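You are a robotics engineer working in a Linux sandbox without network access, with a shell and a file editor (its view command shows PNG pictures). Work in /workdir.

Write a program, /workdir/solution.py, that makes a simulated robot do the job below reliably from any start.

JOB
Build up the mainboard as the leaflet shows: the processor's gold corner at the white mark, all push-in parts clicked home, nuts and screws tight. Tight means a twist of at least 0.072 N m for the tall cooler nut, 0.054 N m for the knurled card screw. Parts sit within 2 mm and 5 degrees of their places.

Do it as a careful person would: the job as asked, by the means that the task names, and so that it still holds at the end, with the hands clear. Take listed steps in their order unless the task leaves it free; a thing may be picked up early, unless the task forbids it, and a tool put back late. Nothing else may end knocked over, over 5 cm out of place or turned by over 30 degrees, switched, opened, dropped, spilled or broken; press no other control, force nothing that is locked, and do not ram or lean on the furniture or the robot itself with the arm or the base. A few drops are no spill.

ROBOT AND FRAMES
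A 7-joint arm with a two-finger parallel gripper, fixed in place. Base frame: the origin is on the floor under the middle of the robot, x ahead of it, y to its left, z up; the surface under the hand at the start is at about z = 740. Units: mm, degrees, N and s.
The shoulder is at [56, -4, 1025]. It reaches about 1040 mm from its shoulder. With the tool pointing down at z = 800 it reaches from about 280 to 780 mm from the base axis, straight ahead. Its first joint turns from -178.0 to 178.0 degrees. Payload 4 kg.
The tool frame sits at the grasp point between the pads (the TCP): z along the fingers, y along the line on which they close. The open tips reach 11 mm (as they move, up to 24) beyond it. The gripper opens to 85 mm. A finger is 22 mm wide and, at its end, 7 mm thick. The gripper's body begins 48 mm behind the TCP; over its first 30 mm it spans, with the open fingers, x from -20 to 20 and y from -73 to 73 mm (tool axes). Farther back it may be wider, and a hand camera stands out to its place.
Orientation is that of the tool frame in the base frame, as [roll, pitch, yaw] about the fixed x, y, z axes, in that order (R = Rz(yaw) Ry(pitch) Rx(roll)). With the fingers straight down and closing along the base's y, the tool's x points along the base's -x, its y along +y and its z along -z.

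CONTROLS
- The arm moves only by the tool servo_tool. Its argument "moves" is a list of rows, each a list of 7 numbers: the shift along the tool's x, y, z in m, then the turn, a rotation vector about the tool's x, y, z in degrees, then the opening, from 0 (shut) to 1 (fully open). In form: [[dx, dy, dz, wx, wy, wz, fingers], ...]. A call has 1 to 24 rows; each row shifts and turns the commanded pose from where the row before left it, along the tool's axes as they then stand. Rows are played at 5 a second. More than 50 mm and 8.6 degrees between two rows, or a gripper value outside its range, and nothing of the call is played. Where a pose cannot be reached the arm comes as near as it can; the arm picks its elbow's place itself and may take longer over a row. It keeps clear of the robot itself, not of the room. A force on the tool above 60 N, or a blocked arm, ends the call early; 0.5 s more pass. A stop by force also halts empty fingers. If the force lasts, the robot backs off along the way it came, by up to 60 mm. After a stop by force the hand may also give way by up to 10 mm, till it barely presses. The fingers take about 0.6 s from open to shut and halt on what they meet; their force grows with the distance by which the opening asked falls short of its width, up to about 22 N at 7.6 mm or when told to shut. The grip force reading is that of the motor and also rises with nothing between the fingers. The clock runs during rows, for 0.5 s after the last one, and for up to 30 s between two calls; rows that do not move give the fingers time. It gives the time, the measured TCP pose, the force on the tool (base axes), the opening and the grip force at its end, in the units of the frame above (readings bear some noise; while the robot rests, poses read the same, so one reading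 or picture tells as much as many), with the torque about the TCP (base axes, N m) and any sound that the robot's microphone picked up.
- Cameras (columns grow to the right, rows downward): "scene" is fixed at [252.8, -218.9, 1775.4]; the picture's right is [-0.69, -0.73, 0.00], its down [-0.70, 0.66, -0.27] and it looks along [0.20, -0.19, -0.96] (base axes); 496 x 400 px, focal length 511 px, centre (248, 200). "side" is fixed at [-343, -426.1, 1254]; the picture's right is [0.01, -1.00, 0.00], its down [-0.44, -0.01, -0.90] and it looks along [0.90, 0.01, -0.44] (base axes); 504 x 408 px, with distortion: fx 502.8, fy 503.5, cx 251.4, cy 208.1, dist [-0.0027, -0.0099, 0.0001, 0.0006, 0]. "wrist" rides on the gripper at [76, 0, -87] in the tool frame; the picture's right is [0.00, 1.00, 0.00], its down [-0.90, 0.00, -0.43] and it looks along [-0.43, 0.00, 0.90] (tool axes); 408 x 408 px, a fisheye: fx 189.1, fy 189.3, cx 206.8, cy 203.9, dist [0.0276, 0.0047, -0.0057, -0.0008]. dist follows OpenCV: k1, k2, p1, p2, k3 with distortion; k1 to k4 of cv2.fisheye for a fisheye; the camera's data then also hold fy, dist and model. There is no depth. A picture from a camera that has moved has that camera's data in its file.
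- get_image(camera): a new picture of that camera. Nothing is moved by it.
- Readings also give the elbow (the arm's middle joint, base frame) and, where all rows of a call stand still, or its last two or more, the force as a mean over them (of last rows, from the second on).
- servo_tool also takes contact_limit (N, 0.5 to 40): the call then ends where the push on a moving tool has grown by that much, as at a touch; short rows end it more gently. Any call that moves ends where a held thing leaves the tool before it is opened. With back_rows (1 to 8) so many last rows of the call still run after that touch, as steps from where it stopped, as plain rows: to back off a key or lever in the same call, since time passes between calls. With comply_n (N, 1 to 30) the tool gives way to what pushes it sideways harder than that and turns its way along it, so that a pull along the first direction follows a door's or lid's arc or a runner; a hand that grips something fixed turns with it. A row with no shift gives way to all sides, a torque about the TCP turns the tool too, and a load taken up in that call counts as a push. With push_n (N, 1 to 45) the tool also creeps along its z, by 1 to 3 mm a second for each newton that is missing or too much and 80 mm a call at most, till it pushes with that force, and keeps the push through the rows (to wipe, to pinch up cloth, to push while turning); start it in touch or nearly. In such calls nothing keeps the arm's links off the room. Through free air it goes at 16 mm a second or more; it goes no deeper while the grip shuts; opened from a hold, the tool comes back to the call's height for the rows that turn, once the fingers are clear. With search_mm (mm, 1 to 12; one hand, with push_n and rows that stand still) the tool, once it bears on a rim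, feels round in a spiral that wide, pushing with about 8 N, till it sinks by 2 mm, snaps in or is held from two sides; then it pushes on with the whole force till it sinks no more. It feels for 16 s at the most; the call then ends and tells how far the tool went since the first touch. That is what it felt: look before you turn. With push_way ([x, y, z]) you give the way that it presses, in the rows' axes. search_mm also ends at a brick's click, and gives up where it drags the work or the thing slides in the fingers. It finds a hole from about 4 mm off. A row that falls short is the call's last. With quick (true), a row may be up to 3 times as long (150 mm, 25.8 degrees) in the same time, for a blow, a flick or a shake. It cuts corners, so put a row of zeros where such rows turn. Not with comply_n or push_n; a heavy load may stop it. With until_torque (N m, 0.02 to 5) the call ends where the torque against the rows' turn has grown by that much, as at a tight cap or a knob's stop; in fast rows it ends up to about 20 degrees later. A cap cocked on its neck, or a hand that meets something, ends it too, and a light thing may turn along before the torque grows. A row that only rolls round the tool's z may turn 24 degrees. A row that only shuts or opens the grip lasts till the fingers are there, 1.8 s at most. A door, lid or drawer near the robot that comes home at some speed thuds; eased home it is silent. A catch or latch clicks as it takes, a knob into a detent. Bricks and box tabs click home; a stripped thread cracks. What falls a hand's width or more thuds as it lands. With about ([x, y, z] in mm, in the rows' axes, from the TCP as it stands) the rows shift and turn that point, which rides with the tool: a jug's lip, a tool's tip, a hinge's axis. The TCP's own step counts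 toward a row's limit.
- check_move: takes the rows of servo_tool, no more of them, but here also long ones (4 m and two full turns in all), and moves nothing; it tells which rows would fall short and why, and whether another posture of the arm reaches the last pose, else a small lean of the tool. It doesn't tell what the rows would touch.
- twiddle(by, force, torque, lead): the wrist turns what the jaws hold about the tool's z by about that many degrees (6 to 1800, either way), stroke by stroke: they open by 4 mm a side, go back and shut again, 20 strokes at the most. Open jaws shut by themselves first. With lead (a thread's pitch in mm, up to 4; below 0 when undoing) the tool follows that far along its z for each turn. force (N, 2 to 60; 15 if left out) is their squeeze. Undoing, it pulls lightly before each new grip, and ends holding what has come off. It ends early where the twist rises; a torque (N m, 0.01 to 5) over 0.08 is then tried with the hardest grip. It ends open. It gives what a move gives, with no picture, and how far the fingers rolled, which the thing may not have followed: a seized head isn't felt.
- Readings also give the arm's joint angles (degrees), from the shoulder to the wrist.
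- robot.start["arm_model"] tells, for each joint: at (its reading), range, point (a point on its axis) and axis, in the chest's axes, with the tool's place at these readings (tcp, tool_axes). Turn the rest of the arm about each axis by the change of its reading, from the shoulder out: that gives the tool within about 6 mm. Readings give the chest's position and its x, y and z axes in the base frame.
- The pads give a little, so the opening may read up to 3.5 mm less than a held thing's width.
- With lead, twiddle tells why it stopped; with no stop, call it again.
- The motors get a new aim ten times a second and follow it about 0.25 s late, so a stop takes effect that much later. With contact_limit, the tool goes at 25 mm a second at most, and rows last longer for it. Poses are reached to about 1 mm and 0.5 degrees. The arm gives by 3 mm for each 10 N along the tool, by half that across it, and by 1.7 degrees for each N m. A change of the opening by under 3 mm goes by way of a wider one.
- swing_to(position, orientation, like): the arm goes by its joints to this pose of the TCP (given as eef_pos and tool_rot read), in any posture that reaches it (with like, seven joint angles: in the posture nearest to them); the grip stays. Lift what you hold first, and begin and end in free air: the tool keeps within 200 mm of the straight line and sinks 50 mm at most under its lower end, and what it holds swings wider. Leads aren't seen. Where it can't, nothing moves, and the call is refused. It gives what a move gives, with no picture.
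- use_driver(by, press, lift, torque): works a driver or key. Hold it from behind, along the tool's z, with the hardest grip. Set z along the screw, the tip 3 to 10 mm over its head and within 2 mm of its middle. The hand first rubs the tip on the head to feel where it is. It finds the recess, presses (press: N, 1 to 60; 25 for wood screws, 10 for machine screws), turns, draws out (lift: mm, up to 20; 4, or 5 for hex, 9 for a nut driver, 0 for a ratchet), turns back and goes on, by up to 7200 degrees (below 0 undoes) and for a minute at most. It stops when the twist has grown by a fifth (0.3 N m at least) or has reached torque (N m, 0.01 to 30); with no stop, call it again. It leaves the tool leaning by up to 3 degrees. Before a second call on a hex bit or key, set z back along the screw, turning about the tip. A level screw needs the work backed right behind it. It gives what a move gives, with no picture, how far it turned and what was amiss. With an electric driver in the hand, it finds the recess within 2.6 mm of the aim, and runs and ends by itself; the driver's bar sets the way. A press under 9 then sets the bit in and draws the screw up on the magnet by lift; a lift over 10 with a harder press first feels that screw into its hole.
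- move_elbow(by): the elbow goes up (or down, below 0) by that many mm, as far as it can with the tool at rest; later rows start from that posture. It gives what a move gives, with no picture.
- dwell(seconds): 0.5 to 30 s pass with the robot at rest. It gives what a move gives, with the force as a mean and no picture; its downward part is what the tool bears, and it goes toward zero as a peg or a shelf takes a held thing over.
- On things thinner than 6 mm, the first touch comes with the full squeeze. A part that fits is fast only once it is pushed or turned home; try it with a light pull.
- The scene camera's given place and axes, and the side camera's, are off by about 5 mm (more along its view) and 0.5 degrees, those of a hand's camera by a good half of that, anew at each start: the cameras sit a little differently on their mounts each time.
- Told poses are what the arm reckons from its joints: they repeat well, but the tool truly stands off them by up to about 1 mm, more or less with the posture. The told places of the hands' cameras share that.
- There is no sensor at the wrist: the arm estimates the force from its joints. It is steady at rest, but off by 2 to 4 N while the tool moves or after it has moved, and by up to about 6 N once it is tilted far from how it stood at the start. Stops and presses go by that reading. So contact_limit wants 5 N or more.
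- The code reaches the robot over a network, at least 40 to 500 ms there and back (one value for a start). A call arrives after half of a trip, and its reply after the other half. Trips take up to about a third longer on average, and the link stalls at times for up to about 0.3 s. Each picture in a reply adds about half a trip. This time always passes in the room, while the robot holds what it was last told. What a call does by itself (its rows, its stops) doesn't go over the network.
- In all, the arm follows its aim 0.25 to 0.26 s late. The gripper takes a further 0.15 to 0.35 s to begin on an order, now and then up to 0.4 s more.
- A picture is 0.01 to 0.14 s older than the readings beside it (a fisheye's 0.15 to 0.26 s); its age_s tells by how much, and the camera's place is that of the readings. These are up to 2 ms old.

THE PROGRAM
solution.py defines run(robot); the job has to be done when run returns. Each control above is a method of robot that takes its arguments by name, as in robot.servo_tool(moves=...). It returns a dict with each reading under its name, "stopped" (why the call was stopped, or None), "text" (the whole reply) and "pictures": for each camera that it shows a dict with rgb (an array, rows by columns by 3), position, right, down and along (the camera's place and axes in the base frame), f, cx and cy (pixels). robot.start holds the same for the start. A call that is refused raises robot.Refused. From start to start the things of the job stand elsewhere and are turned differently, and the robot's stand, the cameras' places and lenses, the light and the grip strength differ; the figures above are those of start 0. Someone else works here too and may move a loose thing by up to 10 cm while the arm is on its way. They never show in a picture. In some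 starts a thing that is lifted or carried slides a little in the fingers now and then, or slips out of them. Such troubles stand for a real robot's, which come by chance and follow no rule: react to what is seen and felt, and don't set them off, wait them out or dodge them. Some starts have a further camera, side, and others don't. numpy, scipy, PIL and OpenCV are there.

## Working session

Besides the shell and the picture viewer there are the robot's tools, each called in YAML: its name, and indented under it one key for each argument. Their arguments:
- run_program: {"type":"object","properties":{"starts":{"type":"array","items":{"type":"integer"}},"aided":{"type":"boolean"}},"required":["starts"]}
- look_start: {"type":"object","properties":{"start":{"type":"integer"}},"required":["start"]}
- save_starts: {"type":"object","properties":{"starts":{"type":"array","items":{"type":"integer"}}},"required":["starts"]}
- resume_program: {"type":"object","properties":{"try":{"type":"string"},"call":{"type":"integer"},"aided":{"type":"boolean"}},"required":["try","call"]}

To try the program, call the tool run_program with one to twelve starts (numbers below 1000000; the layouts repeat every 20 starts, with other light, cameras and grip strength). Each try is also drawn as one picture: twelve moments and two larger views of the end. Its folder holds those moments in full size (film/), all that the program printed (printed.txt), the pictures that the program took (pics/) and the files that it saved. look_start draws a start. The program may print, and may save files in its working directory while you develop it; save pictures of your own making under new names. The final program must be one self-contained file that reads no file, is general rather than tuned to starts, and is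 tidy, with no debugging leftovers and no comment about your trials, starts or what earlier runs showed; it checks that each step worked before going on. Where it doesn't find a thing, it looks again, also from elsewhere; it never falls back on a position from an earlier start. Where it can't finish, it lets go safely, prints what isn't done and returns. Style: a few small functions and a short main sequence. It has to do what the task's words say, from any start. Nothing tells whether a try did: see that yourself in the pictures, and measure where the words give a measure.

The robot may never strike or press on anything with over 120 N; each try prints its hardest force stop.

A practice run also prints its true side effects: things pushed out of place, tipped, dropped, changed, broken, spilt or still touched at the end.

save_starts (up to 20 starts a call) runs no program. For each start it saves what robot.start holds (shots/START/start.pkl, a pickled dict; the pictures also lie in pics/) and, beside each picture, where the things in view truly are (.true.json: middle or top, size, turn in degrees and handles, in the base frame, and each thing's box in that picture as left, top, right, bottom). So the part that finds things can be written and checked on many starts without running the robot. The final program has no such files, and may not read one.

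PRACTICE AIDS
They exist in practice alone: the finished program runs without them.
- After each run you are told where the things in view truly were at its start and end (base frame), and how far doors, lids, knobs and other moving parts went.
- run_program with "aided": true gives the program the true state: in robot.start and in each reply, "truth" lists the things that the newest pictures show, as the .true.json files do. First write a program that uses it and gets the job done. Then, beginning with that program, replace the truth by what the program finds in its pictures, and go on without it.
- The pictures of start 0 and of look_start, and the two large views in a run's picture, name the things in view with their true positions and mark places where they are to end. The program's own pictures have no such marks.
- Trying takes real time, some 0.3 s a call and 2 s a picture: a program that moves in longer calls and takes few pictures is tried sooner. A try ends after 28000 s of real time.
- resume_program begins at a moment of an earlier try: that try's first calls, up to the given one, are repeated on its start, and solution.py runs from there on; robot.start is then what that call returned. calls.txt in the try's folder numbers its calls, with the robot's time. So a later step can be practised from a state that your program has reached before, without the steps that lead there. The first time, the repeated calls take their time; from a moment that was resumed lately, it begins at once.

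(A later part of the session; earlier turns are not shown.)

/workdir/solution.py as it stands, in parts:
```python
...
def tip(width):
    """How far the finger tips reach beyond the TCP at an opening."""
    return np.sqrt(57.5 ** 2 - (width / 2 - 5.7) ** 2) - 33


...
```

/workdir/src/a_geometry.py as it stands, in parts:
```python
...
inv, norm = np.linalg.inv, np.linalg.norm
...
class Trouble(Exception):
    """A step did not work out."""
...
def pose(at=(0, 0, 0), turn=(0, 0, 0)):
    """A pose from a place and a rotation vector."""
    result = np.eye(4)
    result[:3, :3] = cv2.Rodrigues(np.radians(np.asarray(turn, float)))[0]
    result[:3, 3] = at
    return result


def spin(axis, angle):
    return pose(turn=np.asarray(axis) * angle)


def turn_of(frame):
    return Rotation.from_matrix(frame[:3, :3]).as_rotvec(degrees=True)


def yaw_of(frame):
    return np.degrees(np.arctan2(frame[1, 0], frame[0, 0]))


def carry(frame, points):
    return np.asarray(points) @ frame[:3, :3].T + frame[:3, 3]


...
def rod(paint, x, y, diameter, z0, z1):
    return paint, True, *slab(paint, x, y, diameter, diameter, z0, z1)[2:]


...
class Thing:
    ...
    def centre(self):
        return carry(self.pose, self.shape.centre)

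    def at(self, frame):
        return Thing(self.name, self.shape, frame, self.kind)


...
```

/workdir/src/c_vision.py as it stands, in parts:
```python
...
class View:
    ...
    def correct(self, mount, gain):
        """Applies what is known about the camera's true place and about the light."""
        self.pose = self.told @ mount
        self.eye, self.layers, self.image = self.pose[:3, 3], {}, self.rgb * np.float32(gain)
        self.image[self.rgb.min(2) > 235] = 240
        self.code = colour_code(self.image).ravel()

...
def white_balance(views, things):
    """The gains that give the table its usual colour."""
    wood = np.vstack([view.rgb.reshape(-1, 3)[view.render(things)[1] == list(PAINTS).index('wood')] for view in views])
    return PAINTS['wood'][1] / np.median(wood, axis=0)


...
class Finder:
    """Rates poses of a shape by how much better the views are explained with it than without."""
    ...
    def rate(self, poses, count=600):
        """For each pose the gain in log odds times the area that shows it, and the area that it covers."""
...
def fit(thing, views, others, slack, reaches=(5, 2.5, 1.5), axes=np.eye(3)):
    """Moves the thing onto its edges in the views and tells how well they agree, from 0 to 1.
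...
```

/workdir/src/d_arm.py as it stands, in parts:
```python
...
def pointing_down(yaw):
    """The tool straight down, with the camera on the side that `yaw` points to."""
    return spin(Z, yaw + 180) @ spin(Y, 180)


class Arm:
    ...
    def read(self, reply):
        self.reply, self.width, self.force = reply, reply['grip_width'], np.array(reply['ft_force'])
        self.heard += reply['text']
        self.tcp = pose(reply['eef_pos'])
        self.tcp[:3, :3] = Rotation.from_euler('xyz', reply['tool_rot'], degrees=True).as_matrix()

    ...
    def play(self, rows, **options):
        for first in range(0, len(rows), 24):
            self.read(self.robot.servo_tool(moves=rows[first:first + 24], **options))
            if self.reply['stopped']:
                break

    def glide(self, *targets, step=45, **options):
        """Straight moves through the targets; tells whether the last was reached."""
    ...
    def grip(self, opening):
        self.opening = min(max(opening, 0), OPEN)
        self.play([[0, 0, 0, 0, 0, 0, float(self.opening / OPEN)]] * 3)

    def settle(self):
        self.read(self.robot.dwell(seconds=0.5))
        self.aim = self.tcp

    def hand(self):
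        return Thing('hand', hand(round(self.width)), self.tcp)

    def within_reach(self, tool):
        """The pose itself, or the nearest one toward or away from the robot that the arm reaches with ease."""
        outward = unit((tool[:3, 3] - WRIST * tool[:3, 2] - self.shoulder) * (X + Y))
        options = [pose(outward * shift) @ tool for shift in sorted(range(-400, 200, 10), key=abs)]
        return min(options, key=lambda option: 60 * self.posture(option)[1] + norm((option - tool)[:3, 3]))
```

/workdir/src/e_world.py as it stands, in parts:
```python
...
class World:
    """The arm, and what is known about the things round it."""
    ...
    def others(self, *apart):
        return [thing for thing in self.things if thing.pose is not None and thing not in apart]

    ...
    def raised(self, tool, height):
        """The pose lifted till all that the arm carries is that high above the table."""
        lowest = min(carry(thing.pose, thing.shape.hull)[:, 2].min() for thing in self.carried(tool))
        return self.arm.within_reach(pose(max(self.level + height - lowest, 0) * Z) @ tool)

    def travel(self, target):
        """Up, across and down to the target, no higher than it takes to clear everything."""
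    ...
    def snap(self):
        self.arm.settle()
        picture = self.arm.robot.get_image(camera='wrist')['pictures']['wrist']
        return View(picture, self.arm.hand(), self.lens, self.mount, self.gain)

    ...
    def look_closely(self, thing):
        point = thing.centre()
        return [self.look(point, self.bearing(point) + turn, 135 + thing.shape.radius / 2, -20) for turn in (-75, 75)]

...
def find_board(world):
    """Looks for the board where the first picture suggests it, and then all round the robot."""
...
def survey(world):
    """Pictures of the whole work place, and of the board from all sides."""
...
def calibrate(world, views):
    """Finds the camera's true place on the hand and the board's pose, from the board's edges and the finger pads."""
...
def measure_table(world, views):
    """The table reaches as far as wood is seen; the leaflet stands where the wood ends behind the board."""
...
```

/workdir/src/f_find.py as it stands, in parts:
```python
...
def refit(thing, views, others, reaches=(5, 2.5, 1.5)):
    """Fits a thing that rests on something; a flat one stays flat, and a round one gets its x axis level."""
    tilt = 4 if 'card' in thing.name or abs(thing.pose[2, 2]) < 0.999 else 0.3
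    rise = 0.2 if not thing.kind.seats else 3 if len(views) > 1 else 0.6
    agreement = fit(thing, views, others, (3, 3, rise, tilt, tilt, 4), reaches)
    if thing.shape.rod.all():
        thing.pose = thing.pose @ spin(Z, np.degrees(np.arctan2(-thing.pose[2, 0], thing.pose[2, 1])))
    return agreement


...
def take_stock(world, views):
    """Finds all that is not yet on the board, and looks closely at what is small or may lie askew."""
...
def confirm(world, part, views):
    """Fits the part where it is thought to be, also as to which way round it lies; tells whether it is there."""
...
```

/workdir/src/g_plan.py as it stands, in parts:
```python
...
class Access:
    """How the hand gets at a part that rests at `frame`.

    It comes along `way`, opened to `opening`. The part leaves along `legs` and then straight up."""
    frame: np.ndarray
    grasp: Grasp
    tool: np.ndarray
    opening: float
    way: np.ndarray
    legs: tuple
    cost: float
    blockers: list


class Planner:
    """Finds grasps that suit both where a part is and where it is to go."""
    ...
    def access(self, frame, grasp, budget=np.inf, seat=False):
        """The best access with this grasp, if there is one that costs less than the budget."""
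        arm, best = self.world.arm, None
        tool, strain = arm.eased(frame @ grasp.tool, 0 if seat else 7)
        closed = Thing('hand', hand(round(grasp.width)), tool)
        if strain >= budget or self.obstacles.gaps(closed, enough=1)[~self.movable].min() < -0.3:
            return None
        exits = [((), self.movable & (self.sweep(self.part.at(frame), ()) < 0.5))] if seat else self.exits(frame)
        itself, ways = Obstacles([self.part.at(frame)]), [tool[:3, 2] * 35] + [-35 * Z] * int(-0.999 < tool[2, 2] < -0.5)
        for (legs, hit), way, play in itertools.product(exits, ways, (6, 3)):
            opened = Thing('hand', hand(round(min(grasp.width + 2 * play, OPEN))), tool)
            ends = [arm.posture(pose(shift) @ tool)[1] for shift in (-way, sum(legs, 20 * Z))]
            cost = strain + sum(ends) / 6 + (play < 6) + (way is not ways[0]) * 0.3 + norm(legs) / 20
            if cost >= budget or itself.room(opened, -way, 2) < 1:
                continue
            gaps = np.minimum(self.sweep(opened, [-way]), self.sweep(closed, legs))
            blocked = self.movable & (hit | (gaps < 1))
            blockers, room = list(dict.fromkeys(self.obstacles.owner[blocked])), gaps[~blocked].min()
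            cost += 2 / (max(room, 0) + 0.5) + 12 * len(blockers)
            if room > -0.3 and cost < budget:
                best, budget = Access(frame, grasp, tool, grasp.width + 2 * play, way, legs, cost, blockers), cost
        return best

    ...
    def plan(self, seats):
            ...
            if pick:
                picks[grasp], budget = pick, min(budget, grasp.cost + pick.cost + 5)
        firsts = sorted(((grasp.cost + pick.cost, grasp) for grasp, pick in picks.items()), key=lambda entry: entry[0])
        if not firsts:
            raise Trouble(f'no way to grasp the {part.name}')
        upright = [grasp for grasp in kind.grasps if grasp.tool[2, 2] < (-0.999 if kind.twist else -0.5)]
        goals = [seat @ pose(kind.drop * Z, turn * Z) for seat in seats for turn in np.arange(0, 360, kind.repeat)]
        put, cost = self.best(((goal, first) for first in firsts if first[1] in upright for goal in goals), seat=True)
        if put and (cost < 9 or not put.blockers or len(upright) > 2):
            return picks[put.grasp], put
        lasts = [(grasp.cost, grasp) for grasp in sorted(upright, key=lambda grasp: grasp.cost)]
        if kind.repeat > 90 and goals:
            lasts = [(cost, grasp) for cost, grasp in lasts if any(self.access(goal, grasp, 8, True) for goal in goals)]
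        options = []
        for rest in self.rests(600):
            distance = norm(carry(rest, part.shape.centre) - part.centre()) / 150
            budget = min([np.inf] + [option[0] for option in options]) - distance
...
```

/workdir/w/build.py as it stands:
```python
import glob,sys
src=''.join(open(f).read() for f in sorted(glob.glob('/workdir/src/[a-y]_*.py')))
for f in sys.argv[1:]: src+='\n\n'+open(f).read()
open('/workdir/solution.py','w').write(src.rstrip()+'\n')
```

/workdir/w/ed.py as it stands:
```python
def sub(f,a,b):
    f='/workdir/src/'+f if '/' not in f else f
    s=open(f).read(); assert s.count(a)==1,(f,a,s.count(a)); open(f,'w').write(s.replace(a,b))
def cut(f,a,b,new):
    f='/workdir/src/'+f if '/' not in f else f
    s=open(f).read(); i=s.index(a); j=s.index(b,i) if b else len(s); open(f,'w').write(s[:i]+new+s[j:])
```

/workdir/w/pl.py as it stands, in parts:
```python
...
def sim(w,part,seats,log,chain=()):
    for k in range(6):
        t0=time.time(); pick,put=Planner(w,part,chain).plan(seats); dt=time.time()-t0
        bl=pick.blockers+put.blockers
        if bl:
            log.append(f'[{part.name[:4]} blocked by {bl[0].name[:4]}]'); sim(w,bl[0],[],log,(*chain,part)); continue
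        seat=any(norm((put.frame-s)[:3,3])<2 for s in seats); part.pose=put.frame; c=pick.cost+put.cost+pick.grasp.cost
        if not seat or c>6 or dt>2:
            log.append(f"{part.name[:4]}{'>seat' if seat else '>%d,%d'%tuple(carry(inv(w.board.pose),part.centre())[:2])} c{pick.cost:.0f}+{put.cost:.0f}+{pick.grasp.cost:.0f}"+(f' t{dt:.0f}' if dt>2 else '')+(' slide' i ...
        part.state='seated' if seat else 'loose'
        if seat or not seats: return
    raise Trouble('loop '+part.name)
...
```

```bash
cd /workdir; cat > src/h_act.py <<'E'
# ---------------------------------------------------------------- moving the parts

class Missing(Trouble):
    """A part is not where it was thought to be."""


def gap_between(shape, first, second):
    return norm(carry(first, shape.marks) - carry(second, shape.marks), axis=1).max()


def bed_down(world, part):
    """Sets a part that lies on the table exactly onto it, and a round one's x axis level."""
    frame = part.pose
    if part.shape.rod.all():
        frame = frame @ spin(Z, np.degrees(np.arctan2(-frame[2, 0], frame[2, 1])))
    height = carry(frame, part.shape.hull)[:, 2].min() - world.level
    part.pose = pose(-height * Z * (height < 1.2)) @ frame


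def pick_up(world, part, pick):
    """Grasps and lifts the part; declines if a last look shows that it lies otherwise than planned."""
    arm = world.arm
    arm.opening = pick.opening
    world.travel(arm.within_reach(pose(30 * Z - pick.way) @ pick.tool))
    if not confirm(world, part, [world.snap()]):
        raise Missing(f'the {part.name} is not where it was')
    if gap_between(part.shape, part.pose, pick.frame) > 3:
        return False
    tool = part.pose @ inv(pick.frame) @ pick.tool
    arm.glide(pose(-pick.way) @ tool)
    arm.correct()
    arrived = arm.glide(tool, contact_limit=9) and arm.correct()
    if arrived:
        arm.grip(0)
    if not arrived or not -4.5 < arm.width - pick.grasp.width < 3 or arm.width < 0.3:
        let_go(world, pick)
        part.state = 'loose'
        raise Missing(f'the hand missed the {part.name}')
    off = inv(arm.tcp) @ part.pose @ pick.grasp.tool
    world.held, part.state = (part, pose(off[:3, 3] * (X + Z), turn_of(off) * Y) @ inv(pick.grasp.tool)), 'loose'
    for leg in (*pick.legs, 20 * Z):
        arm.glide(pose(leg) @ arm.aim, contact_limit=20)
    return True


def let_go(world, access):
    arm = world.arm
    arm.grip(access.opening)
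    world.held = None
    arm.glide(pose(-access.way) @ arm.aim)


def look_at_held(world, anchor=None):
    """Measures how the part sits in the fingers; tells by how much the anchor, seen from here, is off its place."""
    (part, in_hand), view = world.held, world.snap()
    part.pose, others = world.arm.tcp @ in_hand, world.others(part)
    if world.arm.width < 0.3 or fit(part, [view], others, (2, 0.4, 2, 1, 5, 1), (8, 4, 2, 1.5), world.arm.tcp[:3, :3]) < 0.2:
        raise Missing(f'the {part.name} is no longer in the hand')
    world.held = part, inv(world.arm.tcp) @ part.pose
    if anchor is None:
        return np.eye(4)
    seen = anchor.at(anchor.pose)
    fit(seen, [view], world.others(anchor), (1, 1, 0.3, 0.05, 0.05, 0.3), (2.5, 1.5))
    return seen.pose @ inv(anchor.pose)


def bring_over(world, goal, height, anchor):
    """Carries the part to that height over its goal and gives the tool pose that puts it there."""
    arm = world.arm
    world.travel(world.raised(goal @ inv(world.held[1]), 100))
    look_at_held(world)
    arm.glide(pose((height + 8) * Z) @ goal @ inv(world.held[1]))
    tool = look_at_held(world, anchor) @ goal @ inv(world.held[1])
    arm.glide(pose(height * Z) @ tool)
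    arm.correct()
    return tool


def set_down(world, part, put):
    arm, tray = world.arm, world.furniture['tray']
    tool = bring_over(world, put.frame, 8, tray if part.kind.twist and put.frame[2, 3] > world.level + 8 else None)
    arm.glide(pose(0.3 * Z) @ tool, contact_limit=6)
    part.pose = arm.tcp @ world.held[1]
    let_go(world, put)
    if not confirm(world, part, world.look_closely(part)):
        raise Missing(f'the {part.name} did not stay where it was put')


def move(world, part, seats, chain=()):
    """Moves the part into one of the seats, by way of rests where needed; with no seats, just out of the way."""
    for _ in range(8):
        bed_down(world, part)
        pick, put = Planner(world, part, chain).plan(seats)
        if pick.blockers or put.blockers:
            move(world, (pick.blockers + put.blockers)[0], [], (*chain, part))
        elif pick_up(world, part, pick):
            if put.seat:
                return install(world, part, put)
            set_down(world, part, put)
            if not seats:
                return
    raise Trouble(f'the {part.name} could not be brought to its place')


E
cat > w/dev_spy.py <<'E'
import pickle,time,traceback
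LOG=open('log.txt','w'); EVENTS=[]
np.set_printoptions(precision=1,suppress=True,linewidth=200)
def log(*a): print(*a,file=LOG,flush=True)
class Spy:
    def __init__(s,robot): s.robot=robot; s.start=robot.start; s.Refused=robot.Refused; s.last=robot.start; s.shots=[]; s.n=0; s.world=None
    def __getattr__(s,name):
        def call(**k):
            r=getattr(s.robot,name)(**k); s.n+=1
            if name=='get_image':
                s.shots.append(({a:(cv2.imencode('.png',b)[1] if a=='rgb' else b) for a,b in r['pictures']['wrist'].items()},{k:v for k,v in s.last.items() if k not in('pictures','arm_model','truth')},r.get('truth')))
                log(f'   #{s.n} picture {len(s.shots)-1}')
            else:
                s.last=r; w=s.world; p=np.array(r['eef_pos'])
                if w and w.board.pose is not None: p=carry(inv(w.board.pose),p)
                t=' | '.join(l for l in r['text'].split('\n') if l.split(':')[0] not in('clock','eef_pos','tool_rot','ft_force','torque','grip_width','gripper_force','joint angles','elbow','chest position','chest axes'))
                log(f"   #{s.n} t{r['clock']:.0f} {name} {len(k.get('moves',[]))}",{a:b for a,b in k.items() if a not in('moves','position','orientation','like','seconds')} or '',p,'F',np.array(r['ft_force']),'w',r['grip_width'],'j3 %.0f'%r['joint angles'][2],t[:400])
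            return r
        return call
def watch(name,after):
    f=globals()[name]
    def g(*a,**k):
        b=[x.pose for x in a if isinstance(x,Thing)]
        r=f(*a,**k); after(r,b,*a); return r
    globals()[name]=g
SPY=None
def snapshot(tag,part,n=1):
    w=SPY.world; EVENTS.append(dict(tag=tag,name=part.name,pose=part.pose,shots=list(range(len(SPY.shots)-n,len(SPY.shots))),things=[(t.name,t.pose,t.state) for t in w.things]))
def _conf(r,b,world,part,views):
    q=fit(part.at(part.pose),views,world.others(part),(.01,)*6,(1.5,)); g,c=Finder(part.shape,views,world.others(part)).rate(part.pose[None])
    log(f'confirm {part.name} {r} q{q:.2f} gain{g[0]/(c[0]+1e-9):.2f} moved',world.board.pose[:3,:3].T@(part.centre()-part.at(b[0]).centre()),turn_of(part.pose@inv(b[0]))); snapshot('confirm',part,len(views))
watch('confirm',_conf)
_lah=look_at_held
def look_at_held(world,anchor=None):
    part,before=world.held
    try: r=_lah(world,anchor)
    finally: snapshot('held',part)
    d=world.held[1]@inv(before); c=part.centre()
    log(f'held {part.name} slid',carry(world.held[1],part.shape.centre)-carry(before,part.shape.centre),turn_of(d),'anchor',world.board.pose[:3,:3].T@(carry(r,c)-c)); return r
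_plan=Planner.plan
def plan(self,seats):
    t0=time.process_time(); pick,put=_plan(self,seats); B=inv(self.world.board.pose)
    log(f'PLAN {self.part.name}',carry(B,self.part.centre()),'up',self.part.pose[2,:3].round(2).tolist(),'->','seat' if put.seat else carry(B@put.frame,self.part.shape.centre),f'cost {pick.grasp.cost:.1f}+{pick.cost:.1f}+{put.cost:.1f} w{pick.grasp.width:.1f} z',(B@pick.tool)[:3,2].round(2).tolist(),'legs',len(pick.legs),[b.name for b in pick.blockers+put.blockers],f'cpu {time.process_time()-t0:.0f}')
    return pick,put
Planner.plan=plan
def dump():
    w=SPY.world
    pickle.dump(dict(shots=SPY.shots,events=EVENTS,mount=w.mount,gain=w.gain,table=(w.table.shape.low,w.table.shape.high) if w.table.shape else None,things=[(t.name,t.pose,t.state) for t in w.things],start={k:v for k,v in SPY.start.items()}),open('rec.pkl','wb'))
E
cat > w/dev_x1.py <<'E'
def install(world,part,put):
    arm=world.arm; kind=part.kind
    tool=bring_over(world,put.frame,kind.depth+3,world.board)
    h=lambda:(arm.tcp-tool)[2,3]+kind.drop
    if kind.drop: arm.glide(tool,contact_limit=6)
    else:
        arm.glide(pose(-6*Z)@tool,contact_limit=6); log('touch at %.1f'%h())
        still=[[0,0,0,0,0,0,0]]*5; down=(arm.tcp[:3,:3].T@-Z).tolist()
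        for f in ((5,10) if kind.twist else (5,10,16,24)):
            arm.play(still,push_n=f,push_way=down); log('push',f,'at %.1f'%h())
        arm.aim=arm.tcp
    if kind.twist:
        for k in range(3):
            arm.read(world.arm.robot.twiddle(by=720,force=15,torque=kind.twist*1.3,lead=1.0)); log('twiddled at %.1f'%h())
        arm.aim=arm.tcp
    part.pose=put.frame@pose(-kind.drop*Z); part.state='seated'
    let_go(world,put)
    def measure():
        seen=part.at(part.pose); V=world.look_closely(part); q=fit(seen,V,world.others(part),(3,3,3,3,3,4)); b=world.board.at(world.board.pose); fit(b,V,world.others(world.board),(1,1,1,.1,.1,.2),(2.5,1.5))
        L=inv(b.pose)@seen.pose; log('MEASURED',part.name,L[:3,3],turn_of(inv(part.pose)@seen.pose),'q%.2f'%q); snapshot('seated',seen,2)
    measure()
    if not kind.twist:
        top=carry(part.pose,{'network card':(-59,0,64.5),'graphics card':(-75,0,64.5)}.get(part.name,(0,0,part.shape.high[0 if part.name!='processor' else 1,2])))
        arm.opening=0; t=pointing_down(yaw_of(world.board.pose)+(0 if 'card' in part.name and part.name[0]!='m' else 90)); t[:3,3]=top+tip(0)*Z
        world.travel(pose(8*Z)@t); arm.correct(); arm.glide(pose(-5*Z)@t,contact_limit=6); log('finger touch %.1f'%(arm.tcp-t)[2,3])
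        for f in (8,15,25,35,45):
            arm.heard=''; arm.play([[0]*7]*5,push_n=f); log('finger push',f,'at %.1f'%(arm.tcp-t)[2,3])
            if 'click' in arm.heard: break
        arm.aim=arm.tcp; arm.glide(pose(40*Z)@t); measure()
def run(robot):
    global SPY
    robot=SPY=Spy(robot); world=SPY.world=World(robot)
    try:
        views=[find_board(world)]+survey(world); calibrate(world,views[1:]); measure_table(world,views)
        world.gain=white_balance(views,[world.board,world.table])
        for v in views: v.correct(world.mount,world.gain)
        for p in world.parts:
            if p.name in('processor','coin cell','memory card'): p.state='home'
        take_stock(world,views); snapshot('stock',world.board,len(SPY.shots)); log('cpu',time.process_time())
        for kind in PARTS:
            for part,(x,y,z,yaw) in zip([p for p in world.parts if p.kind is kind],kind.seats):
                try: move(world,part,[world.board.pose@pose((x,y,z),yaw*Z)])
                except Trouble as e:
                    log('TROUBLE',e); print(e)
                    if world.held: raise
    except Exception: print(traceback.format_exc()[-700:])
    log('cpu',time.process_time()); dump()
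E
cd w; python3 - <<'E'
from ed import *
sub('f_find.py','''    agreement = fit(thing, views, others, (3, 3, rise, tilt, tilt, 4), reaches)
    if thing.shape.rod.all():
        thing.pose = thing.pose @ spin(Z, np.degrees(np.arctan2(-thing.pose[2, 0], thing.pose[2, 1])))
    return agreement
''','''    return fit(thing, views, others, (3, 3, rise, tilt, tilt, 4), reaches)
''')
sub('f_find.py',"a flat one stays flat, and a round one gets its x axis level.","a flat one stays flat.")
sub('g_plan.py',"    blockers: list\n","    blockers: list\n    seat: bool\n")
sub('g_plan.py',"cost, blockers), cost","cost, blockers, seat), cost")
sub('g_plan.py',"        if put and (cost < 9 or not put.blockers or len(upright) > 2):","        if put:")
sub('d_arm.py','''    def hand(self):''','''    def correct(self):
        """Takes out what the arm still lacks of its aim."""
        target = self.aim
        self.settle()
        return self.glide(target)

    def hand(self):''')
sub('./pl.py',"seat=any(norm((put.frame-s)[:3,3])<2 for s in seats)","seat=put.seat")
sub('./pl.py',"t0=time.time(); pick,put=","bed_down(w,part); t0=time.time(); pick,put=")
E
export OMP_NUM_THREADS=1 OPENBLAS_NUM_THREADS=1; time python3 pl.py 1 4 5 7 8 11 13 14
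```

```text
1 (20s): beep>308,39 c1+2+2; [fan blocked by netw]; netw>-330,-210 c0+0+1; grap>-245,-210 c4+3+5; scre>178,-82 c1+1+0; scre>200,-178 c1+1+0; scre>183,-178 c1+1+0 t2; scre>183,-163 c1+1+0 t2; scre>183,-178 c1+1+0 t2; scre>215,-178 c1+1+0 t2; !!!loop screw; !!!no way to grasp the screw
4 (15s): [proc blocked by grap]; grap>269,-211 c0+0+3; [beep blocked by netw]; netw>-263,-209 c0+1+2
5 (14s): [beep blocked by grap]; grap>298,-208 c0+2+0; beep>seat c0+1+1 t2; netw>-325,-210 c2+0+1
7 (14s): netw>-309,-121 c0+0+1; netw>-309,-129 c0+0+1; netw>-281,-129 c0+0+1; netw>-284,-129 c0+0+1; netw>-309,-129 c0+0+1; netw>-293,-125 c0+0+1; !!!loop network card; grap>254,-211 c1+0+3 slide
8 (18s): [beep blocked by netw]; netw>275,-206 c0+2+1; beep>seat c0+1+1 t2; grap>244,-206 c1+0+1; !!!no way to grasp the screw
11 (7s): [coin blocked by netw]; netw>238,-204 c1+0+1; grap>304,-204 c0+0+0; !!!no way to grasp the screw
13 (16s): [beep blocked by grap]; [grap blocked by netw]; netw>333,-208 c1+0+1; grap>495,-208 c0+0+0; beep>seat c1+1+1 t2; !!!no way to grasp the screw; !!!no way to grasp the screw
14 (7s): [proc blocked by netw]; netw>247,-208 c0+0+1; !!!no way to grasp the screw
real	1m6.043s
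user	2m2.270s
sys	0m4.532s
```

```bash
cd /workdir; python3 w/build.py w/dev_spy.py w/dev_x1.py; python3 -c "import ast;ast.parse(open('solution.py').read())"
```

```text
(no output)
```

run_program:
  starts: [24,25]

```text
start 24: the program ran to its end; ended at 1341 s after 621 calls; force stops 0; side effects: none; picture: runs/011_start24/film.png
truly, at the start (base frame, mm): processor middle [87.0, -675.0, 763.0], turned -135.0 degrees; processor heat sink middle [417.0, -208.0, 757.0], turned -129.0 degrees; coin cell middle [148.0, -623.0, 763.0], turned -135.0 degrees; beeper middle [51.0, -726.0, 747.0], turned 52.0 degrees; tall cooler nut middle [54.0, -514.0, 759.0], turned -57.0 degrees; tall cooler nut middle [88.0, -471.0, 759.0], turned -107.0 degrees; small cooler fan middle [572.0, -256.0, 747.0], turned 129.0 degrees; square chipset heat sink middle [674.0, -353.0, 748.0], turned -88.0 degrees; long regulator heat sink middle [278.0, -215.0, 751.0], turned 62.0 degrees; long memory card middle [157.0, -707.0, 763.0], turned -137.0 degrees; long memory card middle [179.0, -730.0, 763.0], turned -137.0 degrees; long memory card middle [201.0, -754.0, 763.0], turned -137.0 degrees; graphics card middle [303.0, -568.0, 761.0], turned -135.0 degrees; knurled card screw middle [179.0, -506.0, 754.0], turned 125.0 degrees; network card middle [232.0, -350.0, 760.0], turned -54.0 degrees; knurled card screw middle [100.0, -611.0, 757.0], turned -135.0 degrees
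truly, at the end (base frame, mm): processor middle [305.0, -520.0, 759.0], turned -135.0 degrees; processor heat sink middle [305.0, -520.0, 778.0], turned 45.0 degrees; coin cell middle [148.0, -623.0, 763.0], turned -135.0 degrees; beeper middle [282.0, -356.0, 760.0], turned -175.0 degrees; tall cooler nut middle [265.0, -559.0, 785.0], turned -13.0 degrees; tall cooler nut middle [344.0, -480.0, 785.0], turned -147.0 degrees; small cooler fan middle [587.0, -324.0, 753.0], turned -48.0 degrees; square chipset heat sink middle [332.0, -366.0, 761.0], turned -135.0 degrees; long regulator heat sink middle [341.0, -557.0, 764.0], turned -135.0 degrees; long memory card middle [260.0, -466.0, 767.0], turned -135.0 degrees; long memory card middle [246.0, -452.0, 767.0], turned -135.0 degrees; long memory card middle [232.0, -437.0, 767.0], turned -135.0 degrees; graphics card middle [-26.0, -512.0, 747.0], turned -135.0 degrees; knurled card screw middle [179.0, -506.0, 754.0], turned 125.0 degrees; network card middle [358.0, -130.0, 749.0], turned -134.0 degrees; knurled card screw middle [100.0, -611.0, 757.0], turned -135.0 degrees
the coin cell is not where it was
the arm did not get where it was sent
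t call last):
  File "solution.py", line 1444, in run
    try: move(world,part,[world.board.pose@pose((x,y,z),yaw*Z)])
         ~~~~^^^^^^^^^^^^^^^^^^^^^^^^^^^^^^^^^^^^^^^^^^^^^^^^^^^
  File "solution.py", line 1344, in move
    return install(world, part, put)
  File "solution.py", line 1405, in install
    tool=bring_over(world,put.frame,kind.depth+3,world.board)
  File "solution.py", line 1316, in bring_over
    world.travel(world.raised(goal @ inv(world.held[1]), 100))
    ~~~~~~~~~~~~^^^^^^^^^^^^^^^^^^^^^^^^^^^^^^^^^^^^^^^^^^^^^^
  File "solution.py", line 886, in travel
    raise Trouble('the arm did not get where it was sent')
<run_path>.Trouble: the arm did not get where it was sent

start 25: the program ran to its end; ended at 808 s after 435 calls; force stops 0; side effects: mb nut2 is still touched; picture: runs/011_start25/film.png
truly, at the start (base frame, mm): processor middle [120.0, -544.0, 763.0], turned -135.0 degrees; processor heat sink middle [456.0, -110.0, 757.0], turned -135.0 degrees; coin cell middle [182.0, -493.0, 763.0], turned -135.0 degrees; beeper middle [241.0, -240.0, 747.0], turned -81.0 degrees; tall cooler nut middle [177.0, -284.0, 759.0], turned 157.0 degrees; tall cooler nut middle [139.0, -310.0, 759.0], turned -48.0 degrees; small cooler fan middle [544.0, -37.0, 747.0], turned -73.0 degrees; square chipset heat sink middle [731.0, -264.0, 748.0], turned -92.0 degrees; long regulator heat sink middle [472.0, 0.0, 751.0], turned 66.0 degrees; long memory card middle [173.0, -604.0, 763.0], turned -129.0 degrees; long memory card middle [198.0, -624.0, 763.0], turned -129.0 degrees; long memory card middle [223.0, -644.0, 763.0], turned -129.0 degrees; graphics card middle [403.0, -290.0, 767.0], turned 142.0 degrees; knurled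 card screw middle [170.0, -407.0, 751.0], turned 102.0 degrees; network card middle [320.0, -158.0, 750.0], turned -52.0 degrees; knurled card screw middle [89.0, -393.0, 751.0], turned 23.0 degrees
truly, at the end (base frame, mm): processor middle [340.0, -414.0, 759.0], turned -135.0 degrees; processor heat sink middle [341.0, -414.0, 778.0], turned 45.0 degrees; coin cell middle [182.0, -493.0, 763.0], turned -135.0 degrees; beeper middle [318.0, -249.0, 762.0], turned -12.0 degrees; tall cooler nut middle [177.0, -284.0, 759.0], turned 157.0 degrees; tall cooler nut middle [380.0, -375.0, 858.0], turned -102.0 degrees; small cooler fan middle [544.0, -37.0, 747.0], turned -73.0 degrees; square chipset heat sink middle [367.0, -260.0, 761.0], turned 45.0 degrees; long regulator heat sink middle [377.0, -451.0, 764.0], turned 45.0 degrees; long memory card middle [173.0, -604.0, 763.0], turned -129.0 degrees; long memory card middle [198.0, -624.0, 763.0], turned -129.0 degrees; long memory card middle [268.0, -331.0, 767.0], turned -135.0 degrees; graphics card middle [-6.0, -423.0, 747.0], turned -135.0 degrees; knurled card screw middle [170.0, -407.0, 751.0], turned 102.0 degrees; network card middle [320.0, -158.0, 750.0], turned -52.0 degrees; knurled card screw middle [89.0, -393.0, 751.0], turned 23.0 degrees
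the coin cell is not where it was
the memory card is not where it was
the memory card is not where it was
the nut is no longer in the hand
ine 1444, in run
    try: move(world,part,[world.board.pose@pose((x,y,z),yaw*Z)])
         ~~~~^^^^^^^^^^^^^^^^^^^^^^^^^^^^^^^^^^^^^^^^^^^^^^^^^^^
  File "solution.py", line 1344, in move
    return install(world, part, put)
  File "solution.py", line 1405, in install
    tool=bring_over(world,put.frame,kind.depth+3,world.board)
  File "solution.py", line 1317, in bring_over
    look_at_held(world)
    ~~~~~~~~~~~~^^^^^^^
  File "solution.py", line 1388, in look_at_held
    try: r=_lah(world,anchor)
           ~~~~^^^^^^^^^^^^^^
  File "solution.py", line 1304, in look_at_held
    raise Missing(f'the {part.name} is no longer in the hand')
<run_path>.Missing: the nut is no longer in the hand
```

```bash
cd /workdir; ls runs/011_start24; grep -v '^   #' runs/011_start24/log.txt | cut -c1-150 | head -150
```

```text
calls.txt
film
film.png
log.txt
pics
printed.txt
rec.pkl
solution.py
cpu 24.537710315
PLAN processor [316.4 -16.7  23.1] up [0.0, -0.0, 1.0] -> seat cost 0.0+0.8+13.8 w30.0 z [0.0, -0.0, -1.0] legs 0 ['graphics card'] cpu 0
PLAN graphics card [87.1 61.  21.4] up [0.14, -0.99, -0.03] -> [ 281.3 -211.2    7.8] cost 3.0+0.3+0.3 w54.5 z [-0.14, -0.0, -0.99] legs 0 [] cpu 1
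confirm graphics card True q0.52 gain4.70 moved [-0.1 -0.2  0.2] [1.3 1.  0.1]
held graphics card slid [ 1.1 -0.3  0.2] [1.1 0.4 0.8] anchor [0. 0. 0.]
held graphics card slid [0.3 0.4 0.4] [ 0.1 -0.1 -0.1] anchor [0. 0. 0.]
confirm graphics card True q0.54 gain3.94 moved [-1.2 -0.1 -1.8] [-0.2 -0.7  0.1]
PLAN processor [316.4 -16.7  23.1] up [0.0, -0.0, 1.0] -> seat cost 0.0+0.8+1.8 w30.0 z [0.0, -0.0, -1.0] legs 0 [] cpu 0
confirm processor True q0.26 gain-0.48 moved [-0.1  0.   0.2] [ 0.1  0.1 -0.3]
held processor slid [-0.2 -0.  -0.1] [-0.1  4.1  0.4] anchor [0. 0. 0.]
held processor slid [-0.3 -0.   0.2] [-0.2  0.8 -0.4] anchor [ 0.1 -0.1  0.3]
MEASURED processor [51.7 28.4 16. ] [-1.   0.5 -0.2] q0.49
finger touch 1.2
finger push 8 at 1.0
finger push 15 at 0.8
finger push 25 at 0.4
finger push 35 at 0.3
finger push 45 at 0.1
MEASURED processor [52.5 28.5 16.4] [-0.7 -0.2 -0. ] q0.45
PLAN beeper [377.8  -5.3   7.3] up [0.0, 0.0, 1.0] -> seat cost 1.3+0.3+12.6 w12.0 z [0.21, 0.01, -0.98] legs 0 ['network card'] cpu 5
PLAN network card [ -16.8 -143.6   20.6] up [-0.11, 0.98, -0.16] -> [-261.9 -211.4    8.2] cost 2.0+0.6+0.6 w16.1 z [-0.18, 0.43, -0.89] legs 0 [] cpu
confirm network card True q0.42 gain2.48 moved [ 0.1 -0.5 -0.3] [-0.2 -0.2  0.2]
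held network card slid [-0.8 -0.2  1.3] [-1.3 -0.7  0.4] anchor [0. 0. 0.]
held network card slid [ 0.1  0.  -0.2] [0.3 0.2 0. ] anchor [0. 0. 0.]
confirm network card True q0.46 gain3.33 moved [-0.1  0.5 -1.7] [-0.9 -1.2  0.1]
PLAN beeper [377.8  -5.3   7.3] up [0.0, 0.0, 1.0] -> seat cost 1.3+0.3+0.6 w12.0 z [0.21, 0.01, -0.98] legs 0 [] cpu 1
confirm beeper True q0.65 gain3.41 moved [-0.6  0.3 -0.2] [ 0.1 -0.1 -0. ]
held beeper slid [-1.2 -0.5  1.1] [-0.  -2.4 -0. ] anchor [0. 0. 0.]
held beeper slid [-0.2  0.1  0.4] [0.1 1.6 0. ] anchor [0.  0.2 0.5]
touch at 3.0
push 5 at 0.4
push 10 at -0.1
push 16 at -0.2
push 24 at -4.0
MEASURED beeper [ -48.5 -103.6   12.4] [-0.7  0.6 -0. ] q0.44
finger touch 2.5
finger push 8 at 2.4
finger push 15 at 2.3
finger push 25 at 2.2
finger push 35 at 2.2
finger push 45 at 2.1
MEASURED beeper [ -48.1 -104.    12.2] [-0.9  0.4 -0. ] q0.43
PLAN coin cell [236.4  -9.5  22.3] up [0.0, 0.0, 1.0] -> seat cost 0.0+0.9+2.2 w20.0 z [0.0, -0.0, -1.0] legs 0 [] cpu 0
confirm coin cell False q0.45 gain-0.81 moved [-0.4 -0.5 -0.2] [-0. -0.  0.]
TROUBLE the coin cell is not where it was
PLAN regulator sink [-144.4 -206.5   11.1] up [-0.0, -0.0, 1.0] -> seat cost 0.6+0.3+0.5 w14.0 z [-0.2, -0.06, -0.98] legs 0 [] cpu 0
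confirm regulator sink True q0.55 gain5.07 moved [ 0.2  0.4 -0.3] [-0.  -0.   0.1]
held regulator sink slid [-0.5  0.3  0.6] [ 0.3 -0.4 -0.3] anchor [0. 0. 0.]
held regulator sink slid [ 0.2  0.1 -0.1] [-0.7  0.2 -0.1] anchor [0.1 0.  0.5]
touch at -0.8
push 5 at -0.8
push 10 at -0.8
push 16 at -0.9
push 24 at -1.0
MEASURED regulator sink [52.  79.8 13.2] [ 0.6  0.6 -0.3] q0.47
finger touch 0.0
finger push 8 at 0.0
finger push 15 at 0.0
finger push 25 at -0.1
finger push 35 at -0.1
finger push 45 at -0.2
MEASURED regulator sink [52.2 80.  12.9] [-0.1  1.  -0.6] q0.44
PLAN chipset sink [-327.9  171.     8.3] up [0.0, -0.0, 1.0] -> seat cost 0.7+0.3+0.4 w35.0 z [-0.0, -0.0, -1.0] legs 0 [] cpu 0
confirm chipset sink True q0.58 gain4.40 moved [ 0.9 -0.4  0.9] [-0.  -0.  90.5]
PLAN chipset sink [-327.   170.6    8.3] up [-0.0, 0.0, 1.0] -> seat cost 0.7+0.3+0.4 w35.0 z [-0.0, -0.0, -1.0] legs 0 [] cpu 0
confirm chipset sink True q0.53 gain4.73 moved [ 0.4  0.  -0.2] [0.  0.  0.3]
held chipset sink slid [-1.2 -0.1  0.6] [ 0.3  0.  -0.3] anchor [0. 0. 0.]
held chipset sink slid [ 0.3 -0.2 -0.7] [-0.2 -0.3  0.1] anchor [ 0.  -0.3  0.2]
touch at -0.7
push 5 at -0.7
push 10 at -0.7
push 16 at -0.7
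push 24 at -0.9
MEASURED chipset sink [-75.7 -62.2  13.6] [-0.2 -0.3 -0.2] q0.45
finger touch 0.5
finger push 8 at 0.5
finger push 15 at 0.5
finger push 25 at 0.4
finger push 35 at 0.4
finger push 45 at 0.4
MEASURED chipset sink [-75.8 -62.1  13.6] [-0.6  0.3 -0.3] q0.46
PLAN memory card [289.2  55.5  22.7] up [-0.0, -0.0, 1.0] -> seat cost 0.0+0.7+0.3 w3.6 z [-0.0, -0.0, -1.0] legs 0 [] cpu 0
confirm memory card True q0.34 gain0.89 moved [-1.1  0.4  0.1] [ 2.5 -0.5 -0.6]
held memory card slid [ 0.5  0.  -0.1] [-0.9  0.7  0.1] anchor [0. 0. 0.]
held memory card slid [-0.3 -0.2  0.7] [ 0.9 -0.4  0.1] anchor [0.2 0.2 0.5]
touch at 4.5
push 5 at 4.6
push 10 at 3.7
push 16 at 2.3
push 24 at -2.2
MEASURED memory card [ 45.5 -42.8  10.5] [-2.6 -0.8  0.1] q0.33
finger touch -0.6
finger push 8 at -0.8
finger push 15 at -1.0
finger push 25 at -1.4
finger push 35 at -1.6
finger push 45 at -1.9
MEASURED memory card [ 44.9 -43.3  11.2] [-5.  -0.6  0.1] q0.40
PLAN memory card [290.2  87.5  22.7] up [-0.0, -0.0, 1.0] -> seat cost 0.6+0.3+3.5 w3.6 z [0.21, -0.01, -0.98] legs 0 [] cpu 0
confirm memory card True q0.33 gain1.29 moved [-0.3  0.5  0.1] [-0.3 -3.1 -0.7]
held memory card slid [ 0.3  0.2 -1.2] [-1.   1.3  0.1] anchor [0. 0. 0.]
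held memory card slid [-0.3 -0.3  0.4] [ 0.  -0.3 -0.1] anchor [-0.1  0.1  0.4]
touch at 9.2
push 5 at 9.1
push 10 at 5.4
push 16 at 3.7
push 24 at -0.8
MEASURED memory card [ 45.1 -62.9  10.4] [-1.9 -0.8  0.1] q0.34
finger touch -0.5
finger push 8 at -0.7
finger push 15 at -0.9
finger push 25 at -1.4
finger push 35 at -1.6
finger push 45 at -1.8
MEASURED memory card [ 44.8 -63.3  11.7] [-4.8 -0.2  0. ] q0.47
PLAN memory card [291.2 119.5  22.6] up [-0.0, -0.0, 1.0] -> seat cost 1.2+0.6+3.5 w3.6 z [0.41, -0.02, -0.91] legs 0 [] cpu 0
confirm memory card True q0.34 gain1.10 moved [ 0.4 -0.1  0.2] [ 0.1  0.7 -1.2]
held memory card slid [-0.1  0.  -0.9] [-0.5  0.2  0. ] anchor [0. 0. 0.]
held memory card slid [ 0.6  0.2 -1.2] [-0.7  0.7  0.6] anchor [-0.5  0.2  0.3]
touch at 11.6
push 5 at 9.7
push 10 at 5.9
push 16 at 4.6
push 24 at 0.2
MEASURED memory card [ 45.4 -82.9  11. ] [-2.8 -0.6  0.1] q0.37
finger touch -0.6
finger push 8 at -0.8
finger push 15 at -1.0
finger push 25 at -1.2
finger push 35 at -1.4
finger push 45 at -1.8
MEASURED memory card [ 45.8 -81.3  10.4] [-0.4 -0.5  0. ] q0.39
PLAN processor sink [-248.8 -113.3   17.3] up [-0.0, -0.0, 1.0] -> seat cost 0.0+0.3+0.3 w52.0 z [-0.0, -0.01, -1.0] legs 0 [] cpu 0
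confirm processor sink True q0.46 gain3.32 moved [ 0.3 -0.1 -0.4] [-0.  -0.1 -0.1]
held processor sink slid [-0.1 -0.1 -1.4] [-0.  -0.5  0.3] anchor [0. 0. 0.]
held processor sink slid [-0.1 -0.2  0.1] [-0.   0.2 -0. ] anchor [0.1 0.1 0.3]
touch at 1.5
push 5 at 1.5
push 10 at 1.5
push 16 at 1.5
push 24 at 1.4
MEASURED processor sink [51.9 27.8 21.3] [-0.1  0.1  0.2] q0.53
finger touch 1.1
finger push 8 at 1.0
finger push 15 at 1.0
finger push 25 at 1.0
finger push 35 at 0.9
finger push 45 at 0.9
MEASURED processor sink [51.8 27.9 21.2] [-0.3 -0.   0.2] q0.52
PLAN nut [ 171.3 -160.4   19. ] up [0.0, 0.0, 1.0] -> seat cost 0.0+0.3+0.3 w15.7 z [-0.0, 0.0, -1.0] legs 0 [] cpu 1
```

```bash
cd /workdir; L=runs/011_start24/log.txt; grep -n -i 'click\|sound\|heard' $L | cut -c1-260 | head -20; echo; grep -v '^   #' $L | cut -c1-150 | tail -n +151; echo; grep twiddle $L | cut -c1-420; tail -8 $L | cut -c1-300
```

```text
225:   #194 t329 servo_tool 5 {'push_n': 10, 'push_way': [-0.21132479645538862, -0.0017059116855773996, 0.9774144055969349]} [ -46.3 -105.3   49. ] F [-3.   2.4 10.6] w 12.0 j3 -38 mean force: [-2.88, 2.92, 8.91] | joints allow a turn about the tool's z of: [3
231:   #197 t335 servo_tool 3  [ -47.3 -104.6   44.7] F [1.6 1.4 1.9] w 24.4 j3 -37 mean force: [1.49, 1.46, 2.13] | joints allow a turn about the tool's z of: [300.0, -170.0] | heard: pop
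245:   #210 t357 servo_tool 1 {'contact_limit': 6} [ -47.9 -103.1   51.8] F [0.2 0.2 1.6] w 0.0 j3 -10 joints allow a turn about the tool's z of: [250.0, -220.0] | heard: snap | stopped in row 1: the force on the tool changed by as much as was asked; the comma
297:   #248 t419 servo_tool 1 {'contact_limit': 6} [50.  79.8 47.9] F [-0.4  0.2  0.5] w 13.9 j3 -41 joints allow a turn about the tool's z of: [310.0, -110.0] | heard: snap | stopped in row 1: the force on the tool changed by as much as was asked; the command
370:   #302 t506 servo_tool 1 {'contact_limit': 6} [-75.5 -62.6  45. ] F [ 0.6 -0.3  0.4] w 35.2 j3 19 joints allow a turn about the tool's z of: [150.0, -310.0] | heard: snap | stopped in row 1: the force on the tool changed by as much as was asked; the comma
446:   #357 t593 servo_tool 5 {'push_n': 24, 'push_way': [0.003490651415223732, -0.005235931932136363, 0.9999801999887293]} [ 44.  -41.6  52. ] F [-1.6 10.  20.4] w 4.0 j3 2 mean force: [-0.72, 9.89, 18.9] | joints allow a turn about the tool's z of: [150.0, -
514:   #408 t672 servo_tool 5 {'push_n': 24, 'push_way': [-0.1890954429898913, 0.013710284632262829, 0.9818629952981008]} [ 43.5 -61.9  53.9] F [-2.3  6.7 23. ] w 4.0 j3 23 mean force: [-1.4, 6.01, 19.61] | joints allow a turn about the tool's z of: [160.0, -3
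580:   #457 t745 servo_tool 5 {'push_n': 24, 'push_way': [0.4178670738010768, 0.019026359721227792, 0.9083089266701523]} [ 40.5 -80.5  53.7] F [-1.   7.4 23.8] w 4.0 j3 -11 mean force: [0.01, 6.18, 19.86] | joints allow a turn about the tool's z of: [330.0, -1

confirm nut True q0.56 gain1.64 moved [-0.5  0.5 -0.3] [0.  0.1 0. ]
held nut slid [-0.7  0.2  1.3] [-0.4  0.5  0. ] anchor [0. 0. 0.]
held nut slid [-0.3 -0.2  0.2] [ 0. -0. -0.] anchor [-0.1  0.1  0.3]
touch at 3.1
push 5 at 3.1
push 10 at 3.1
twiddled at 1.1
twiddled at -0.2
twiddled at -2.2
MEASURED nut [-3.6 27.9 25.6] [ 0.1 -0.3  0. ] q0.45
PLAN nut [ 226.3 -153.6   18.9] up [0.0, 0.0, 1.0] -> seat cost 0.0+0.3+0.3 w15.7 z [0.0, 0.0, -1.0] legs 0 [] cpu 1
confirm nut True q0.54 gain1.50 moved [-0.2  0.8 -0.1] [-0.  -0.1  0.1]
held nut slid [ 0.  -0.2 -0.5] [-0.2  1.   0. ] anchor [0. 0. 0.]
held nut slid [ 0.4  0.2 -0.1] [ 0.2 -0.3 -0. ] anchor [0.6 0.2 0.4]
touch at 5.2
push 5 at 5.2
push 10 at 5.2
twiddled at 2.8
twiddled at -0.3
twiddled at -2.2
MEASURED nut [107.9  28.1  25.6] [ 0.2 -0.   0. ] q0.42
PLAN fan [-324.    30.1    7.7] up [0.0, -0.0, 1.0] -> seat cost 0.0+0.4+0.4 w49.4 z [0.0, -0.0, -1.0] legs 0 [] cpu 0
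confirm fan True q0.50 gain4.61 moved [ 0.5 -0.4 -0.3] [-0.  -0.1 -0. ]
TROUBLE the arm did not get where it was sent
cpu 46.23449541

   #558 t964 twiddle 0 {'by': 720, 'force': 15, 'torque': 0.0936, 'lead': 1.0} [-3.9 27.2 81.7] F [-0.7  0.3  0.8] w 24.4 j3 24 mean force: [-0.58, 0.68, 0.58] | fingers rolled: 720.0 | strokes: 6
twiddled at 1.1
   #559 t1022 twiddle 0 {'by': 720, 'force': 15, 'torque': 0.0936, 'lead': 1.0} [-4.  26.9 80.4] F [0.1 0.2 0.5] w 24.4 j3 27 mean force: [-0.05, 0.19, 0.71] | fingers rolled: 720.0 | strokes: 6
twiddled at -0.2
   #560 t1080 twiddle 0 {'by': 720, 'force': 15, 'torque': 0.0936, 'lead': 1.0} [-2.9 26.8 78.4] F [0.8 0.  0.3] w 24.8 j3 27 mean force: [0.79, 0.29, 0.33] | fingers rolled: 720.0 | strokes: 6
twiddled at -2.2
   #596 t1188 twiddle 0 {'by': 720, 'force': 15, 'torque': 0.0936, 'lead': 1.0} [107.8  27.3  81.6] F [-0.2  0.3  1. ] w 24.4 j3 20 mean force: [-0.09, 0.43, 1.16] | fingers rolled: 720.0 | strokes: 6
twiddled at 2.8
   #597 t1247 twiddle 0 {'by': 720, 'force': 15, 'torque': 0.0936, 'lead': 1.0} [109.   26.9  78.5] F [0.  0.4 1. ] w 24.4 j3 24 mean force: [-0.31, 0.54, 0.8] | fingers rolled: 720.0 | strokes: 6
twiddled at -0.3
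   #598 t1306 twiddle 0 {'by': 720, 'force': 15, 'torque': 0.0936, 'lead': 1.0} [108.9  26.9  76.6] F [-0.5  0.3  1.1] w 24.8 j3 25 mean force: [-0.4, 0.01, 0.82] | fingers rolled: 720.0 | strokes: 6
twiddled at -2.2
   #616 t1332 dwell 0  [-324.1   29.7   25.6] F [-0.4 -0.3 -0.1] w 61.6 j3 -26 mean force: [-0.25, -0.53, 0.01]
   #617 t1333 servo_tool 1  [-323.6   29.4   26.7] F [0.  0.4 1.3] w 61.6 j3 -26 joints allow a turn about the tool's z of: [280.0, -150.0]
   #618 t1335 servo_tool 3  [-323.6   29.6   26.9] F [-0.3  0.1  3. ] w 49.9 j3 -26 mean force: [-0.32, 0.09, 1.9] | joints allow a turn about the tool's z of: [280.0, -150.0]
   #619 t1336 servo_tool 1 {'contact_limit': 20} [-323.4   29.7   46.6] F [ 0.6  0.5 -1.2] w 49.9 j3 -26 joints allow a turn about the tool's z of: [280.0, -150.0]
   #620 t1337 servo_tool 2  [-323.    29.6   96.7] F [-0.9  0.1 -0.4] w 49.9 j3 -28 joints allow a turn about the tool's z of: [280.0, -150.0]
   #621 t1341 swing_to 0  [-193.9   51.3   99.8] F [-1.7 -1.   0.9] w 0.0 j3 -18 stopped: the held thing left the tool; the commanded pose is now the measured one
TROUBLE the arm did not get where it was sent
cpu 46.23449541
```

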